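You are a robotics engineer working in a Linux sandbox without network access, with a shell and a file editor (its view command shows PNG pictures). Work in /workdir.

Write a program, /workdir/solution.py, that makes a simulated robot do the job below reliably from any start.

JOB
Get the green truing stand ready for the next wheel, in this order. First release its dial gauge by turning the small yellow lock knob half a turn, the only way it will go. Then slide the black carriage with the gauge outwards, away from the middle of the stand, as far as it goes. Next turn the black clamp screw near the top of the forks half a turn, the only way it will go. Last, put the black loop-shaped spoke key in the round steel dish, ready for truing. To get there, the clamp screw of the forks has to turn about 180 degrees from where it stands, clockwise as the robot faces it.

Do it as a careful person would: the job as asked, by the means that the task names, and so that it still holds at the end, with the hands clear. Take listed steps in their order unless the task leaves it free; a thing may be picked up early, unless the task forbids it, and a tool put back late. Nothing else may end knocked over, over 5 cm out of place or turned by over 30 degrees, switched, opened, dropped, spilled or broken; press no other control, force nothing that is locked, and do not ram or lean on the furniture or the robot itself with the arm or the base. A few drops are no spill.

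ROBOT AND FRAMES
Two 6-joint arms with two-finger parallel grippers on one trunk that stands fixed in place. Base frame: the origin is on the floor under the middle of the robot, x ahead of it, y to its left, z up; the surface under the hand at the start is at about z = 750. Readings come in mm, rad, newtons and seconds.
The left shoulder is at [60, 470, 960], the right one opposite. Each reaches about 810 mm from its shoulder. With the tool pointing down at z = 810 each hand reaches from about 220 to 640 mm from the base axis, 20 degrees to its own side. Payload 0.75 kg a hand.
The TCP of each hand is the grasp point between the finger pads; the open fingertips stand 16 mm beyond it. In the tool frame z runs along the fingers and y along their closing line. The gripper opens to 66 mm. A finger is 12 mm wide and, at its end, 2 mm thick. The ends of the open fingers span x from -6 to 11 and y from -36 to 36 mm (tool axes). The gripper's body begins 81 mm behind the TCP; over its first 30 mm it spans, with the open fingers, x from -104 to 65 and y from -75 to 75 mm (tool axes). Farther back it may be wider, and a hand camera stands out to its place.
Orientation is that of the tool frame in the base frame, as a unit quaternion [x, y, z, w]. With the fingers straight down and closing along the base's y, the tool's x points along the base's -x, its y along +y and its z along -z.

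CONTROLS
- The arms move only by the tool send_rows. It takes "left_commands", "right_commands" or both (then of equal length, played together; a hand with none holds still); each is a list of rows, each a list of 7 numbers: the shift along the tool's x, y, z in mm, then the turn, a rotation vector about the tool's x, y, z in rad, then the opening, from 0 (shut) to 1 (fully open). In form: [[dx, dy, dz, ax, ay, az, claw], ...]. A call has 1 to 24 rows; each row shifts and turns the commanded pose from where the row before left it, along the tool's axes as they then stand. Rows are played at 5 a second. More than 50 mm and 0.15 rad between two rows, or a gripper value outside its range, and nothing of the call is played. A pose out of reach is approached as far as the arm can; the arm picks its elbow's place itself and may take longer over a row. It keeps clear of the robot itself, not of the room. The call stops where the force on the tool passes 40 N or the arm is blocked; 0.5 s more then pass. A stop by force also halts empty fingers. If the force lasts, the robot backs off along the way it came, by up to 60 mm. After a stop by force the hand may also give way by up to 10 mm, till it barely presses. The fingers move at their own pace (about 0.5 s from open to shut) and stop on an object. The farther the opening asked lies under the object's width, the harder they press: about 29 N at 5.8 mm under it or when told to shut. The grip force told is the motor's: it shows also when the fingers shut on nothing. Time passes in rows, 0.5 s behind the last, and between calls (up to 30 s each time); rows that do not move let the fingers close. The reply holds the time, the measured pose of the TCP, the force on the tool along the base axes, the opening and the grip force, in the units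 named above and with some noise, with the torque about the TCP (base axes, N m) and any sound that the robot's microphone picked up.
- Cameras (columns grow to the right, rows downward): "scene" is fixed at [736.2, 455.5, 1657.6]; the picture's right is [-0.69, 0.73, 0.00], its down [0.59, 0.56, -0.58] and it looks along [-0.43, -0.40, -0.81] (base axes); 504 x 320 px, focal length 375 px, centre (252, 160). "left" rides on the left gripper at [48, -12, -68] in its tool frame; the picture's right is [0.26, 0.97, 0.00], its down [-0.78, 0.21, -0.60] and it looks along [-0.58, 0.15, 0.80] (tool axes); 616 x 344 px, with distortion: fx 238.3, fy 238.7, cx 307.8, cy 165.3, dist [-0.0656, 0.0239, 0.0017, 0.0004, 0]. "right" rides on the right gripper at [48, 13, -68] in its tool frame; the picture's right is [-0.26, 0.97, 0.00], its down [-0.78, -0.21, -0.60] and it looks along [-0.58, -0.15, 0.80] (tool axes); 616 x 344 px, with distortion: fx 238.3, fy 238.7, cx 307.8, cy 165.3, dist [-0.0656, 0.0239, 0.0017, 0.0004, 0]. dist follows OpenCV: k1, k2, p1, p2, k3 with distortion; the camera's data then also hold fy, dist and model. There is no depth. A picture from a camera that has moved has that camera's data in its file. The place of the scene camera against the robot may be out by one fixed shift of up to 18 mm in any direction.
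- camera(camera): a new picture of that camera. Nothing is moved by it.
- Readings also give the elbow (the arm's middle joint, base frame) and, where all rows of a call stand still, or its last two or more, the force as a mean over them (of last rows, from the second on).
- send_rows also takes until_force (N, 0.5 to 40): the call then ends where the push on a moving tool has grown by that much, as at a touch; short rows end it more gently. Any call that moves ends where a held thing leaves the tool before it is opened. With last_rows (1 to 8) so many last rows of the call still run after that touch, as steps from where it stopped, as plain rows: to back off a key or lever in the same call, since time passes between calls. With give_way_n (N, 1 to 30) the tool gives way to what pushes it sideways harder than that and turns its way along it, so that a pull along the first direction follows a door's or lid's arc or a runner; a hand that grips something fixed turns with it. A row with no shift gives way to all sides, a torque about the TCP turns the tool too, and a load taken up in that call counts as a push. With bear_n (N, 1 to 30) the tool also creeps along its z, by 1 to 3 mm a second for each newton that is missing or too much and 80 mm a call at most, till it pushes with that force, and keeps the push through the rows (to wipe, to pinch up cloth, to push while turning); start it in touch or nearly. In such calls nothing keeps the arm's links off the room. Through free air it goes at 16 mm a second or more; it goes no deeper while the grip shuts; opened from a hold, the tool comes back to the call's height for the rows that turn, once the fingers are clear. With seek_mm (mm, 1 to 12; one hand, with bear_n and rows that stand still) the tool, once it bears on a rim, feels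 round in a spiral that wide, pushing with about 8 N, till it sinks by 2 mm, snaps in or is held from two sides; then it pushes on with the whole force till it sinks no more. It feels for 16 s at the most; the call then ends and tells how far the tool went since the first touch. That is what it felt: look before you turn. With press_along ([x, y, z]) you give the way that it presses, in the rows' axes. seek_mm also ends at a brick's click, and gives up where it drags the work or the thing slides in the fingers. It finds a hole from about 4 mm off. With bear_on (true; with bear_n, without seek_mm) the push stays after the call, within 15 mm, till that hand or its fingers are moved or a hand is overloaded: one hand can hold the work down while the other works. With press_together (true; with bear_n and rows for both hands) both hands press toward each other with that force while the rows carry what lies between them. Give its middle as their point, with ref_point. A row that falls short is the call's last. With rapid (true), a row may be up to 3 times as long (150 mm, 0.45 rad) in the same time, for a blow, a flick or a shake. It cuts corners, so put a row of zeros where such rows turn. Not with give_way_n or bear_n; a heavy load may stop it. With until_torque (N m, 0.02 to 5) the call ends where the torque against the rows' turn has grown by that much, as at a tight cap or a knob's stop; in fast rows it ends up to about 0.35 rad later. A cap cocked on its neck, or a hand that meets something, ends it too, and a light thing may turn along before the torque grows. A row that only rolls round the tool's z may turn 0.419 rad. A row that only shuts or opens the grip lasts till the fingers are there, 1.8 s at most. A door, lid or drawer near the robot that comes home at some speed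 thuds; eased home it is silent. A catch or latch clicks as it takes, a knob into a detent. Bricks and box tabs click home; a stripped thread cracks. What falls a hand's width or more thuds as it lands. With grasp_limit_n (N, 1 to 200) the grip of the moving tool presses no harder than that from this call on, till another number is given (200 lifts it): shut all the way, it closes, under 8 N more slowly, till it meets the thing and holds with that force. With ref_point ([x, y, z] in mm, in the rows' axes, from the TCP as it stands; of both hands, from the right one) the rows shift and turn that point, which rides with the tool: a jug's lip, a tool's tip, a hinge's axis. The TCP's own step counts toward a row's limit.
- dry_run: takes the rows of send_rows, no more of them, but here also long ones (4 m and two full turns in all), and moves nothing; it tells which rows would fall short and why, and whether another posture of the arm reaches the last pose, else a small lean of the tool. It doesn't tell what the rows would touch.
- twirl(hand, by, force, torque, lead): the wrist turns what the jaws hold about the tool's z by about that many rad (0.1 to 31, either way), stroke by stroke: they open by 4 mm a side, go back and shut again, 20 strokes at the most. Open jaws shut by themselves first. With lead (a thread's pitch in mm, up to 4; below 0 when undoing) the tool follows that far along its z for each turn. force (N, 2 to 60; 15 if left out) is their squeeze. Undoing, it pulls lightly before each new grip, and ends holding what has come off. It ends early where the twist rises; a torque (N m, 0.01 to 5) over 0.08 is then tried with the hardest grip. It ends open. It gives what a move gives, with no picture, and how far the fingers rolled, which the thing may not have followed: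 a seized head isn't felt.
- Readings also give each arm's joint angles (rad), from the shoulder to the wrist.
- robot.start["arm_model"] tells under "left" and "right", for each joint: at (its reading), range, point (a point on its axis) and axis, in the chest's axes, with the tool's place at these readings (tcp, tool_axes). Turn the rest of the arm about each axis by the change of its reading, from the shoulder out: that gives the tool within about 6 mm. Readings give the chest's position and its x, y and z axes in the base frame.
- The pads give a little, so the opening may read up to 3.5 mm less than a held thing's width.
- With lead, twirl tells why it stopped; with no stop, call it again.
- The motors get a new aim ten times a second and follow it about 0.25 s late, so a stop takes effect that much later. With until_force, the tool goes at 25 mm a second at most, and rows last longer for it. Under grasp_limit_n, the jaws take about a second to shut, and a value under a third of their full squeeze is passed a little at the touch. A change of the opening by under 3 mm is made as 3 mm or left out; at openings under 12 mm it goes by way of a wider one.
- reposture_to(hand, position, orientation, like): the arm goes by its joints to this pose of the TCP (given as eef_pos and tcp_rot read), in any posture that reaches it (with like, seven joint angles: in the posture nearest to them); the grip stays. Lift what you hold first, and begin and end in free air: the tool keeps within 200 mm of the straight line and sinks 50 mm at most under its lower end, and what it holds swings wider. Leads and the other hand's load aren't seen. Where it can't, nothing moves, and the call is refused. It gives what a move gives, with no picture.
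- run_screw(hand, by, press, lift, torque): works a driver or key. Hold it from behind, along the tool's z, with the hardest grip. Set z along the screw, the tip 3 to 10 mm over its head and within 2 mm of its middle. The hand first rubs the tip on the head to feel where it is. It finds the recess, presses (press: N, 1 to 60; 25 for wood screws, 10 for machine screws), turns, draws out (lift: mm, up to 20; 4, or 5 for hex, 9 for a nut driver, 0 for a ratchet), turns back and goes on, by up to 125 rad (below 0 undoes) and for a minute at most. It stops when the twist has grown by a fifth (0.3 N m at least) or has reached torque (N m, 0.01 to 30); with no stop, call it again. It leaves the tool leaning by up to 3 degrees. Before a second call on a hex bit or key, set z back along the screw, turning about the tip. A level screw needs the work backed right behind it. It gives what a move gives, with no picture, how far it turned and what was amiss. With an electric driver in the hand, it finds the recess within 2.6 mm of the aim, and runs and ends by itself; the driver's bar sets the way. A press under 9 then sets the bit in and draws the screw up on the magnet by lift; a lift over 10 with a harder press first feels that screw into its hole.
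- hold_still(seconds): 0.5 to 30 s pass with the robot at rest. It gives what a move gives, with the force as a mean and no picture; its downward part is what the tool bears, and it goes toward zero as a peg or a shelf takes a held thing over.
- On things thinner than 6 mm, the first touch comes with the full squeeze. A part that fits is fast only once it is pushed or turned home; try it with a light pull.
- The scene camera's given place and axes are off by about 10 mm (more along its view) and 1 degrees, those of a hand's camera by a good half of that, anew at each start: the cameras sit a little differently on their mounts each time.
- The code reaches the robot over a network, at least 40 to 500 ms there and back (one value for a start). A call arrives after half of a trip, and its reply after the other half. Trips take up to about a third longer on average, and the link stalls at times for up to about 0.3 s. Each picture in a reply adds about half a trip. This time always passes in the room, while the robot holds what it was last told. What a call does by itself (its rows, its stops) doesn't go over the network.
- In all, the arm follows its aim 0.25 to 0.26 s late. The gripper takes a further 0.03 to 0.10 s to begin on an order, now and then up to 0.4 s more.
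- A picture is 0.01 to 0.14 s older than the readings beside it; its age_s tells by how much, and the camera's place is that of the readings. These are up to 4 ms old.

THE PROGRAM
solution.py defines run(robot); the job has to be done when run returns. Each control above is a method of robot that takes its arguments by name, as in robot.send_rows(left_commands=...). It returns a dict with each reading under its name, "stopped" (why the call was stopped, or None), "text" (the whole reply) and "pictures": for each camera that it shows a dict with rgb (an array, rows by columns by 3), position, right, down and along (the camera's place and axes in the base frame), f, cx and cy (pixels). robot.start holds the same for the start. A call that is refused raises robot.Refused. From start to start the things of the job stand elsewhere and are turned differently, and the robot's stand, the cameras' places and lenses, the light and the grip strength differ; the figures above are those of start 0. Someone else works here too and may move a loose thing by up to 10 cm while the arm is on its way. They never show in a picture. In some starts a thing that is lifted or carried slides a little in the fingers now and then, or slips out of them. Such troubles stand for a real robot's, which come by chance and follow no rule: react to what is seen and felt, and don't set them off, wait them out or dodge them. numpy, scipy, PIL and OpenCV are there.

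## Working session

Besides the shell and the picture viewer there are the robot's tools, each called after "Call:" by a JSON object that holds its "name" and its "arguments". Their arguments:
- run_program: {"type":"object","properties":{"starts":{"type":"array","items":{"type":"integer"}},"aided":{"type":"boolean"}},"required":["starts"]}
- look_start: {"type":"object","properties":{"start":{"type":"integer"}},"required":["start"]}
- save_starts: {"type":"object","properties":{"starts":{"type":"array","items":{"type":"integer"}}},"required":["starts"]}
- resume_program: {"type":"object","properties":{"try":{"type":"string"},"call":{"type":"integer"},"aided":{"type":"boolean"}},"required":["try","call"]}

Start 0 reads:
time_s: 0.0
left_eef_pos: [291.7, 201.4, 1130.6]
left_tcp_rot: [0.001, 1.0, 0.004, -0.003]
left_ft_force: [0.0, -0.1, 0.2]
left_moment: [0.04, 0.01, 0.02]
left_gripper_width: 66.0
left_grasp_force: 0.1
left_joint angles: [0.859, 0.019, 0.0, 1.311, 0.0, 1.822, 0.857]
left_elbow: [103.1, 420.1, 1259.0]
right_eef_pos: [288.3, -35.8, 1077.3]
right_tcp_rot: [0.0, 1.0, -0.007, -0.004]
right_ft_force: [-1.0, -0.6, -1.2]
right_moment: [0.02, -0.02, 0.02]
right_gripper_width: 66.0
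right_grasp_force: 0.1
right_joint angles: [1.087, 0.555, 0.0, 0.7, 0.0, 1.902, 1.086]
right_elbow: [156.9, -284.9, 1183.9]
chest position: [-0.0, 0.2, 959.9]
chest axes: [[1.0, -0.0002, 0.0], [0.0002, 1.0, 0.0], [0.0, 0.0, 1.0]]
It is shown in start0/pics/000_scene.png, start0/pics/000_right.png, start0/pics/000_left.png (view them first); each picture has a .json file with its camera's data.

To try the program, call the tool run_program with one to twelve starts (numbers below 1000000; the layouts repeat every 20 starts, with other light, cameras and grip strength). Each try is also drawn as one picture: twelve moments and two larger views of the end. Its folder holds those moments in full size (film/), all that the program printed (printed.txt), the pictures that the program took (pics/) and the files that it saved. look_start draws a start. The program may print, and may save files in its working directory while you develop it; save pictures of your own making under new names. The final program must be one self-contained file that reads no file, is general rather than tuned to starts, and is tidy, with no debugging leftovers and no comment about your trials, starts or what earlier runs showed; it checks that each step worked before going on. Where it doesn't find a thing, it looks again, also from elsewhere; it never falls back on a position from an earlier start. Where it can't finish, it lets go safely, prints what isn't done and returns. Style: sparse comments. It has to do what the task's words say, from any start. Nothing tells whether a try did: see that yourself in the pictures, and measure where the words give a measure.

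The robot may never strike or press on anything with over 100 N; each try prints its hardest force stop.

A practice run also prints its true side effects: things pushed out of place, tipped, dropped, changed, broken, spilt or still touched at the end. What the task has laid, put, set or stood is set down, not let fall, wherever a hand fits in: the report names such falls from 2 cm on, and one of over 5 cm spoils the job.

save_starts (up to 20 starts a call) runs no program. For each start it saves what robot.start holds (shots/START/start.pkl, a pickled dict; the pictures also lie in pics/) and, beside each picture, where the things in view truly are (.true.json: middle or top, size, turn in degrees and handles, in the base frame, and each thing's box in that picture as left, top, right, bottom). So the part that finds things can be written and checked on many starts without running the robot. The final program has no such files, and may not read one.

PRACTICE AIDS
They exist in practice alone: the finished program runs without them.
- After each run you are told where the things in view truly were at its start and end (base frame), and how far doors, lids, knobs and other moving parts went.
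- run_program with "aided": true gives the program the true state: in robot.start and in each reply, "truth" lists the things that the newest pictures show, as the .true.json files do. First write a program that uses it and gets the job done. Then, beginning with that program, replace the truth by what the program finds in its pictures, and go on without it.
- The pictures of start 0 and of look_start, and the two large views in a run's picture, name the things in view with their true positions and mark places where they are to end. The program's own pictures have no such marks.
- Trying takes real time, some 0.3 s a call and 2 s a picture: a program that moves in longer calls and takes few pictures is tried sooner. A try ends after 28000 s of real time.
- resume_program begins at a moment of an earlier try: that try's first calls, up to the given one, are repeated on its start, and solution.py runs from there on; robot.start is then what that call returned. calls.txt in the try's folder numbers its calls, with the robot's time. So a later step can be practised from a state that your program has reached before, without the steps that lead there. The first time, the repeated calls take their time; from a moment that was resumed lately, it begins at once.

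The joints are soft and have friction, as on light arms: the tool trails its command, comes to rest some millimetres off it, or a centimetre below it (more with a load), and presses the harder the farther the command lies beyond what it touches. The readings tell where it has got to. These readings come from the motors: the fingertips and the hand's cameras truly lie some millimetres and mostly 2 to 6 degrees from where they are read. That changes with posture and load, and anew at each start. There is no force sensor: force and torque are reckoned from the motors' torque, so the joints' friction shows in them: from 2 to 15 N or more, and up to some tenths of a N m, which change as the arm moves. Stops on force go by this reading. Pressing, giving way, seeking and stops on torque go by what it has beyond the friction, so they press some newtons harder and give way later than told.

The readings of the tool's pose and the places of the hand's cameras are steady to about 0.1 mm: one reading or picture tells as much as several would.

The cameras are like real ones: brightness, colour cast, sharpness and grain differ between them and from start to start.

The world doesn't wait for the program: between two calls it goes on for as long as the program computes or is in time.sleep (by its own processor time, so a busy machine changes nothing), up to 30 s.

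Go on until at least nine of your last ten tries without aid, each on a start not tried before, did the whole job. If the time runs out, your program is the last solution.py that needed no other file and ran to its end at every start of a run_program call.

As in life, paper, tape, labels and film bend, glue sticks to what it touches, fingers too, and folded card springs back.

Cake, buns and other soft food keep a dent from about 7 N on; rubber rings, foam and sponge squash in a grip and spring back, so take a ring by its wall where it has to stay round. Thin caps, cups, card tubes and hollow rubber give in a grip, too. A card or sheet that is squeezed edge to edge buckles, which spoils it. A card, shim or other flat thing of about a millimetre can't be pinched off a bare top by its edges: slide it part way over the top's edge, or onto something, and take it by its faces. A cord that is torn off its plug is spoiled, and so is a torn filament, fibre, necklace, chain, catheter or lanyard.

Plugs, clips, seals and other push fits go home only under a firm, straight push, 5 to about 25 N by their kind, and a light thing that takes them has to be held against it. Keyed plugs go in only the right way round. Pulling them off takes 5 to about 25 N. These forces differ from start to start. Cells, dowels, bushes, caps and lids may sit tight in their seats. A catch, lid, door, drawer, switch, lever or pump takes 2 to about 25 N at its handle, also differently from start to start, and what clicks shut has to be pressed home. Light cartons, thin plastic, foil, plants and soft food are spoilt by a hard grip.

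```bash
cd /workdir; ls -laR . | head -50; cat start0/pics/*.json; nproc; free -g; python3 -c "import cv2, numpy, scipy; print(cv2.__version__, numpy.__version__, scipy.__version__)"
```

```text
.:
total 16
drwxr-xr-x  4 agent agent 4096 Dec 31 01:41 .
drwxr-xr-x 22 root  root  4096 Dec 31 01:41 ..
drwxr-xr-x  2 agent agent 4096 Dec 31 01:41 pics
drwxr-xr-x  3 agent agent 4096 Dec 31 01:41 start0

./pics:
total 8
drwxr-xr-x 2 agent agent 4096 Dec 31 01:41 .
drwxr-xr-x 4 agent agent 4096 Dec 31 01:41 ..

./start0:
total 12
drwxr-xr-x 3 agent agent 4096 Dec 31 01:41 .
drwxr-xr-x 4 agent agent 4096 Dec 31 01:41 ..
drwxr-xr-x 2 agent agent 4096 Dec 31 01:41 pics

./start0/pics:
total 856
drwxr-xr-x 2 agent agent   4096 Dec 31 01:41 .
drwxr-xr-x 3 agent agent   4096 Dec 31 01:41 ..
-rw-r--r-- 1 agent agent    274 Jan  1  1970 000_left.json
-rw-r--r-- 1 agent agent 315448 Jan  1  1970 000_left.png
-rw-r--r-- 1 agent agent    272 Jan  1  1970 000_right.json
-rw-r--r-- 1 agent agent 266717 Jan  1  1970 000_right.png
-rw-r--r-- 1 agent agent    195 Jan  1  1970 000_scene.json
-rw-r--r-- 1 agent agent 265726 Jan  1  1970 000_scene.png
{"position": [243.1, 188.5, 1198.3], "right": [-0.2538, 0.9672, 0.0091], "down": [0.7808, 0.1993, 0.5921], "along": [0.5709, 0.1573, -0.8058], "f": 238.3, "cx": 307.8, "cy": 165.3, "fy": 238.7, "dist": [-0.0656, 0.0239, 0.0017, 0.0004, 0], "model": "radial", "age_s": 0.031}{"position": [239.8, -22.3, 1144.8], "right": [0.2559, 0.9666, -0.0158], "down": [0.7808, -0.197, 0.593], "along": [0.5701, -0.164, -0.805], "f": 238.3, "cx": 307.8, "cy": 165.3, "fy": 238.7, "dist": [-0.0656, 0.0239, 0.0017, 0.0004, 0], "model": "radial", "age_s": 0.042}{"position": [736.2, 455.5, 1657.6], "right": [-0.6861, 0.7275, 0.0], "down": [0.5903, 0.5567, -0.5845], "along":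 [-0.4252, -0.401, -0.8114], "f": 374.7, "cx": 252.0, "cy": 160.0, "age_s": 0.093}2
               total        used        free      shared  buff/cache   available
Mem:               3           0           3           0           0           3
Swap:              0           0           0
4.12.0 2.3.5 1.16.1
```

View /workdir/start0/pics/000_scene.png

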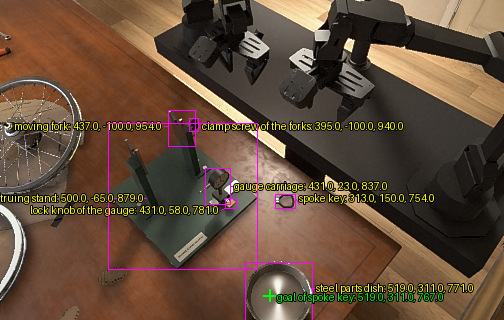

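View /workdir/start0/pics/000_right.png

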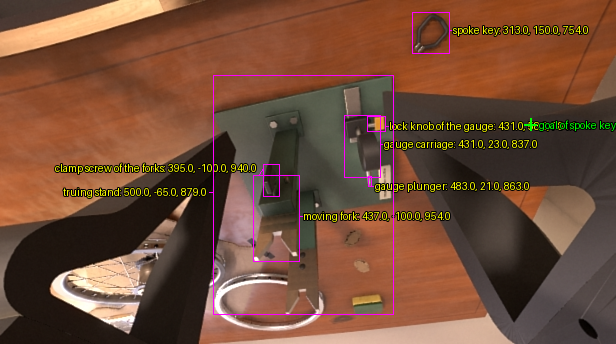

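View /workdir/start0/pics/000_left.png

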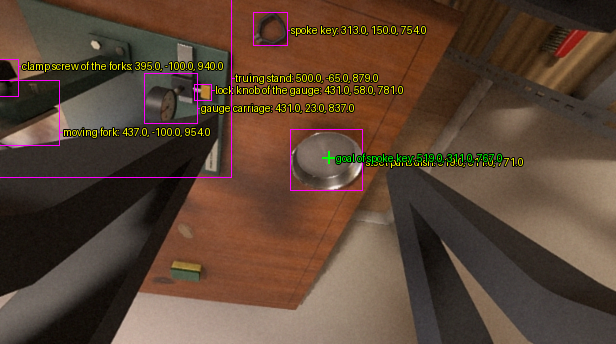

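Call:
{"name": "save_starts", "arguments": {"starts": [0,1,2,3,4,5,6,7,8,9,10,11,12,13,14,15,16,17,18,19]}}

```text
shots/0: start.pkl, pics/000_scene.true.json, pics/000_right.true.json, pics/000_left.true.json
shots/1: start.pkl, pics/000_scene.true.json, pics/000_right.true.json, pics/000_left.true.json
shots/2: start.pkl, pics/000_scene.true.json, pics/000_right.true.json, pics/000_left.true.json
shots/3: start.pkl, pics/000_scene.true.json, pics/000_right.true.json, pics/000_left.true.json
shots/4: start.pkl, pics/000_scene.true.json, pics/000_right.true.json, pics/000_left.true.json
shots/5: start.pkl, pics/000_scene.true.json, pics/000_right.true.json, pics/000_left.true.json
shots/6: start.pkl, pics/000_scene.true.json, pics/000_right.true.json, pics/000_left.true.json
shots/7: start.pkl, pics/000_scene.true.json, pics/000_right.true.json, pics/000_left.true.json
shots/8: start.pkl, pics/000_scene.true.json, pics/000_right.true.json, pics/000_left.true.json
shots/9: start.pkl, pics/000_scene.true.json, pics/000_right.true.json, pics/000_left.true.json
shots/10: start.pkl, pics/000_scene.true.json, pics/000_right.true.json, pics/000_left.true.json
shots/11: start.pkl, pics/000_scene.true.json, pics/000_right.true.json, pics/000_left.true.json
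shots/12: start.pkl, pics/000_scene.true.json, pics/000_right.true.json, pics/000_left.true.json
shots/13: start.pkl, pics/000_scene.true.json, pics/000_right.true.json, pics/000_left.true.json
shots/14: start.pkl, pics/000_scene.true.json, pics/000_right.true.json, pics/000_left.true.json
shots/15: start.pkl, pics/000_scene.true.json, pics/000_right.true.json, pics/000_left.true.json
shots/16: start.pkl, pics/000_scene.true.json, pics/000_right.true.json, pics/000_left.true.json
shots/17: start.pkl, pics/000_scene.true.json, pics/000_right.true.json, pics/000_left.true.json
shots/18: start.pkl, pics/000_scene.true.json, pics/000_right.true.json, pics/000_left.true.json
shots/19: start.pkl, pics/000_scene.true.json, pics/000_right.true.json, pics/000_left.true.json
```

```bash
cd /workdir; ls shots/0 shots/0/pics; cat shots/0/pics/000_scene.true.json; echo; cat shots/0/pics/000_right.true.json; echo; python3 -c "
import pickle
d=pickle.load(open('shots/0/start.pkl','rb'))
for k,v in d.items():
    if k=='pictures':
        for c,p in v.items():
            print(c,{a:(b if a!='rgb' else b.shape) for a,b in p.items()})
    else: print(k,repr(v))
"
```

```text
shots/0:
pics
start.pkl

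shots/0/pics:
000_left.json
000_left.png
000_left.true.json
000_right.json
000_right.png
000_right.true.json
000_scene.json
000_scene.png
000_scene.true.json
{"time_s": 0.0, "things": [{"name": "lock knob of the gauge", "centre": [431.0, 58.0, 781.0], "moves": "turns", "axis": [0.0, -1.0, 0.0], "pivot": [431.0, 40.0, 781.0], "now": 180.0, "shut_open": [0.0, 180.0], "box": [225, 198, 236, 208]}, {"name": "gauge carriage", "centre": [431.0, 23.0, 837.0], "moves": "slides", "axis": [-1.0, 0.0, 0.0], "now": 0.0, "shut_open": [0.0, 40.0], "box": [205, 168, 230, 204]}, {"name": "clamp screw of the forks", "centre": [395.0, -100.0, 940.0], "moves": "turns", "axis": [1.0, 0.0, 0.0], "pivot": [415.0, -100.0, 940.0], "now": 0.0, "shut_open": [0.0, 1080.0], "box": [189, 118, 198, 131]}, {"name": "spoke key", "centre": [313.0, 150.0, 754.0], "size": [55.0, 47.0, 12.0], "yaw": -46.0, "tilt": 2, "foot_top_z": [747.0, 761.0], "box": [275, 194, 295, 208]}, {"name": "steel parts dish", "centre": [519.0, 311.0, 771.0], "size": [150.0, 146.0, 42.0], "yaw": -156.0, "tilt": 0, "foot_top_z": [750.0, 792.0], "box": [245, 262, 312, 320]}, {"name": "moving fork", "centre": [437.0, -100.0, 954.0], "moves": "slides", "axis": [1.0, 0.0, 0.0], "now": 0.0, "shut_open": [0.0, 7.0], "box": [168, 110, 195, 146]}, {"name": "gauge plunger", "centre": [483.0, 21.0, 863.0], "moves": "slides", "axis": [-1.0, 0.0, 0.0], "now": -0.0, "shut_open": [0.0, 8.0]}, {"name": "truing stand", "centre": [500.0, -65.0, 879.0], "size": [280.0, 310.0, 259.0], "yaw": 180.0, "tilt": 0, "foot_top_z": [750.0, 1009.0], "box": [108, 123, 257, 269]}]}
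{"time_s": 0.0, "things": [{"name": "lock knob of the gauge", "centre": [431.0, 58.0, 781.0], "moves": "turns", "axis": [0.0, -1.0, 0.0], "pivot": [431.0, 40.0, 781.0], "now": 180.0, "shut_open": [0.0, 180.0], "box": [367, 116, 385, 131]}, {"name": "gauge carriage", "centre": [431.0, 23.0, 837.0], "moves": "slides", "axis": [-1.0, 0.0, 0.0], "now": 0.0, "shut_open": [0.0, 40.0], "box": [344, 115, 380, 177]}, {"name": "clamp screw of the forks", "centre": [395.0, -100.0, 940.0], "moves": "turns", "axis": [1.0, 0.0, 0.0], "pivot": [415.0, -100.0, 940.0], "now": 0.0, "shut_open": [0.0, 1080.0], "box": [263, 164, 279, 196]}, {"name": "spoke key", "centre": [313.0, 150.0, 754.0], "size": [55.0, 47.0, 12.0], "yaw": -46.0, "tilt": 2, "foot_top_z": [747.0, 761.0], "box": [412, 12, 449, 53]}, {"name": "steel parts dish", "centre": [519.0, 311.0, 771.0], "size": [150.0, 146.0, 42.0], "yaw": -156.0, "tilt": 0, "foot_top_z": [750.0, 792.0]}, {"name": "moving fork", "centre": [437.0, -100.0, 954.0], "moves": "slides", "axis": [1.0, 0.0, 0.0], "now": 0.0, "shut_open": [0.0, 7.0], "box": [253, 175, 299, 261]}, {"name": "gauge plunger", "centre": [483.0, 21.0, 863.0], "moves": "slides", "axis": [-1.0, 0.0, 0.0], "now": -0.0, "shut_open": [0.0, 8.0], "box": [368, 176, 371, 186]}, {"name": "truing stand", "centre": [500.0, -65.0, 879.0], "size": [280.0, 310.0, 259.0], "yaw": 180.0, "tilt": 0, "foot_top_z": [750.0, 1009.0], "box": [213, 75, 393, 314]}]}
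stopped None
text 'time_s: 0.0\nleft_eef_pos: [291.7, 201.4, 1130.6]\nleft_tcp_rot: [0.001, 1.0, 0.004, -0.003]\nleft_ft_force: [0.0, -0.1, 0.2]\nleft_moment: [0.04, 0.01, 0.02]\nleft_gripper_width: 66.0\nleft_grasp_force: 0.1\nleft_joint angles: [0.859, 0.019, 0.0, 1.311, 0.0, 1.822, 0.857]\nleft_elbow: [103.1, 420.1, 1259.0]\nright_eef_pos: [288.3, -35.8, 1077.3]\nright_tcp_rot: [0.0, 1.0, -0.007, -0.004]\nright_ft_force: [-1.0, -0.6, -1.2]\nright_moment: [0.02, -0.02, 0.02]\nright_gripper_width: 66.0\nright_grasp_force: 0.1\nright_joint angles: [1.087, 0.555, 0.0, 0.7, 0.0, 1.902, 1.086]\nright_elbow: [156.9, -284.9, 1183.9]\nchest position: [-0.0, 0.2, 959.9]\nchest axes: [[1.0, -0.0002, 0.0], [0.0002, 1.0, 0.0], [0.0, 0.0, 1.0]]'
time_s 0.0
left_eef_pos [291.7, 201.4, 1130.6]
left_tcp_rot [0.001, 1.0, 0.004, -0.003]
left_ft_force [0.0, -0.1, 0.2]
left_moment [0.04, 0.01, 0.02]
left_gripper_width 66.0
left_grasp_force 0.1
left_joint angles [0.859, 0.019, 0.0, 1.311, 0.0, 1.822, 0.857]
left_elbow [103.1, 420.1, 1259.0]
right_eef_pos [288.3, -35.8, 1077.3]
right_tcp_rot [0.0, 1.0, -0.007, -0.004]
right_ft_force [-1.0, -0.6, -1.2]
right_moment [0.02, -0.02, 0.02]
right_gripper_width 66.0
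right_grasp_force 0.1
right_joint angles [1.087, 0.555, 0.0, 0.7, 0.0, 1.902, 1.086]
right_elbow [156.9, -284.9, 1183.9]
chest position [-0.0, 0.2, 959.9]
chest axes [[1.0, -0.0002, 0.0], [0.0002, 1.0, 0.0], [0.0, 0.0, 1.0]]
scene {'position': array([ 736.2,  455.5, 1657.6]), 'right': array([-0.6861,  0.7275,  0.    ]), 'down': array([ 0.5903,  0.5567, -0.5845]), 'along': array([-0.4252, -0.401 , -0.8114]), 'f': 374.7, 'cx': 252.0, 'cy': 160.0, 'age_s': 0.093, 'rgb': (320, 504, 3)}
right {'position': array([ 239.8,  -22.3, 1144.8]), 'right': array([ 0.2559,  0.9666, -0.0158]), 'down': array([ 0.7808, -0.197 ,  0.593 ]), 'along': array([ 0.5701, -0.164 , -0.805 ]), 'f': 238.3, 'cx': 307.8, 'cy': 165.3, 'fy': 238.7, 'dist': array([-0.0656,  0.0239,  0.0017,  0.0004,  0.    ]), 'model': 'radial', 'age_s': 0.042, 'rgb': (344, 616, 3)}
left {'position': array([ 243.1,  188.5, 1198.3]), 'right': array([-0.2538,  0.9672,  0.0091]), 'down': array([0.7808, 0.1993, 0.5921]), 'along': array([ 0.5709,  0.1573, -0.8058]), 'f': 238.3, 'cx': 307.8, 'cy': 165.3, 'fy': 238.7, 'dist': array([-0.0656,  0.0239,  0.0017,  0.0004,  0.    ]), 'model': 'radial', 'age_s': 0.031, 'rgb': (344, 616, 3)}
arm_model {'left': {'at': [0.85923, 0.01972, 0.0, 1.30987, 0.0, 1.8223, 0.85643], 'range': [[-3.05433, 3.05433], [-1.81514, 1.22173], [0.0, 0.0], [0.03491, 3.10669], [-3.05433, 3.05433], [-1.8326, 2.19911], [-3.05433, 3.05433]], 'point': [[60.0, 470.0, -48.0], [60.0, 470.0, 0.0], [60.0, 470.0, 0.0], [102.8, 420.4, 298.8], [229.6, 273.3, 346.5], [293.0, 199.8, 370.4], [292.3, 200.6, 265.6]], 'axis': [[0.0, 0.0, -1.0], [0.7573, 0.653, 0.0], [0.0, 0.0, 0.0], [0.7573, 0.653, 0.0], [-0.6342, 0.7354, -0.2387], [0.7573, 0.653, -0.0001], [0.0069, -0.0079, 0.9999]], 'slides': [False, False, False, False, False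, False, False], 'tcp': [291.7, 201.4, 170.6], 'tool_axes': [[-1.0, 0.002, 0.0062], [0.0021, 1.0, 0.0079], [-0.0061, 0.0079, -1.0]]}, 'right': {'at': [1.08751, 0.55449, 0.0, 0.69988, 0.00017, 1.90223, 1.08629], 'range': [[-3.05433, 3.05433], [-1.81514, 1.22173], [0.0, 0.0], [0.03491, 3.10669], [-3.05433, 3.05433], [-1.8326, 2.19911], [-3.05433, 3.05433]], 'point': [[60.0, -470.0, -48.1], [60.0, -470.0, 0.0], [60.0, -470.0, 0.0], [156.9, -285.3, 223.7], [245.3, -117.0, 285.9], [289.4, -32.9, 317.0], [288.7, -34.2, 212.3]], 'axis': [[0.0, 0.0, 1.0], [-0.8855, 0.4647, 0.0], [0.0, 0.0, 0.0], [-0.8855, 0.4647, 0.0], [0.4416, 0.8415, 0.3111], [-0.8855, 0.4647, 0.0002], [-0.0072, -0.0133, -0.9999]], 'slides': [False, False, False, False, False, False, False], 'tcp': [288.1, -35.5, 117.3], 'tool_axes': [[-1.0, -0.0004, 0.0064], [-0.0004, 0.9999, -0.0133], [-0.0064, -0.0133, -0.9999]]}}
```

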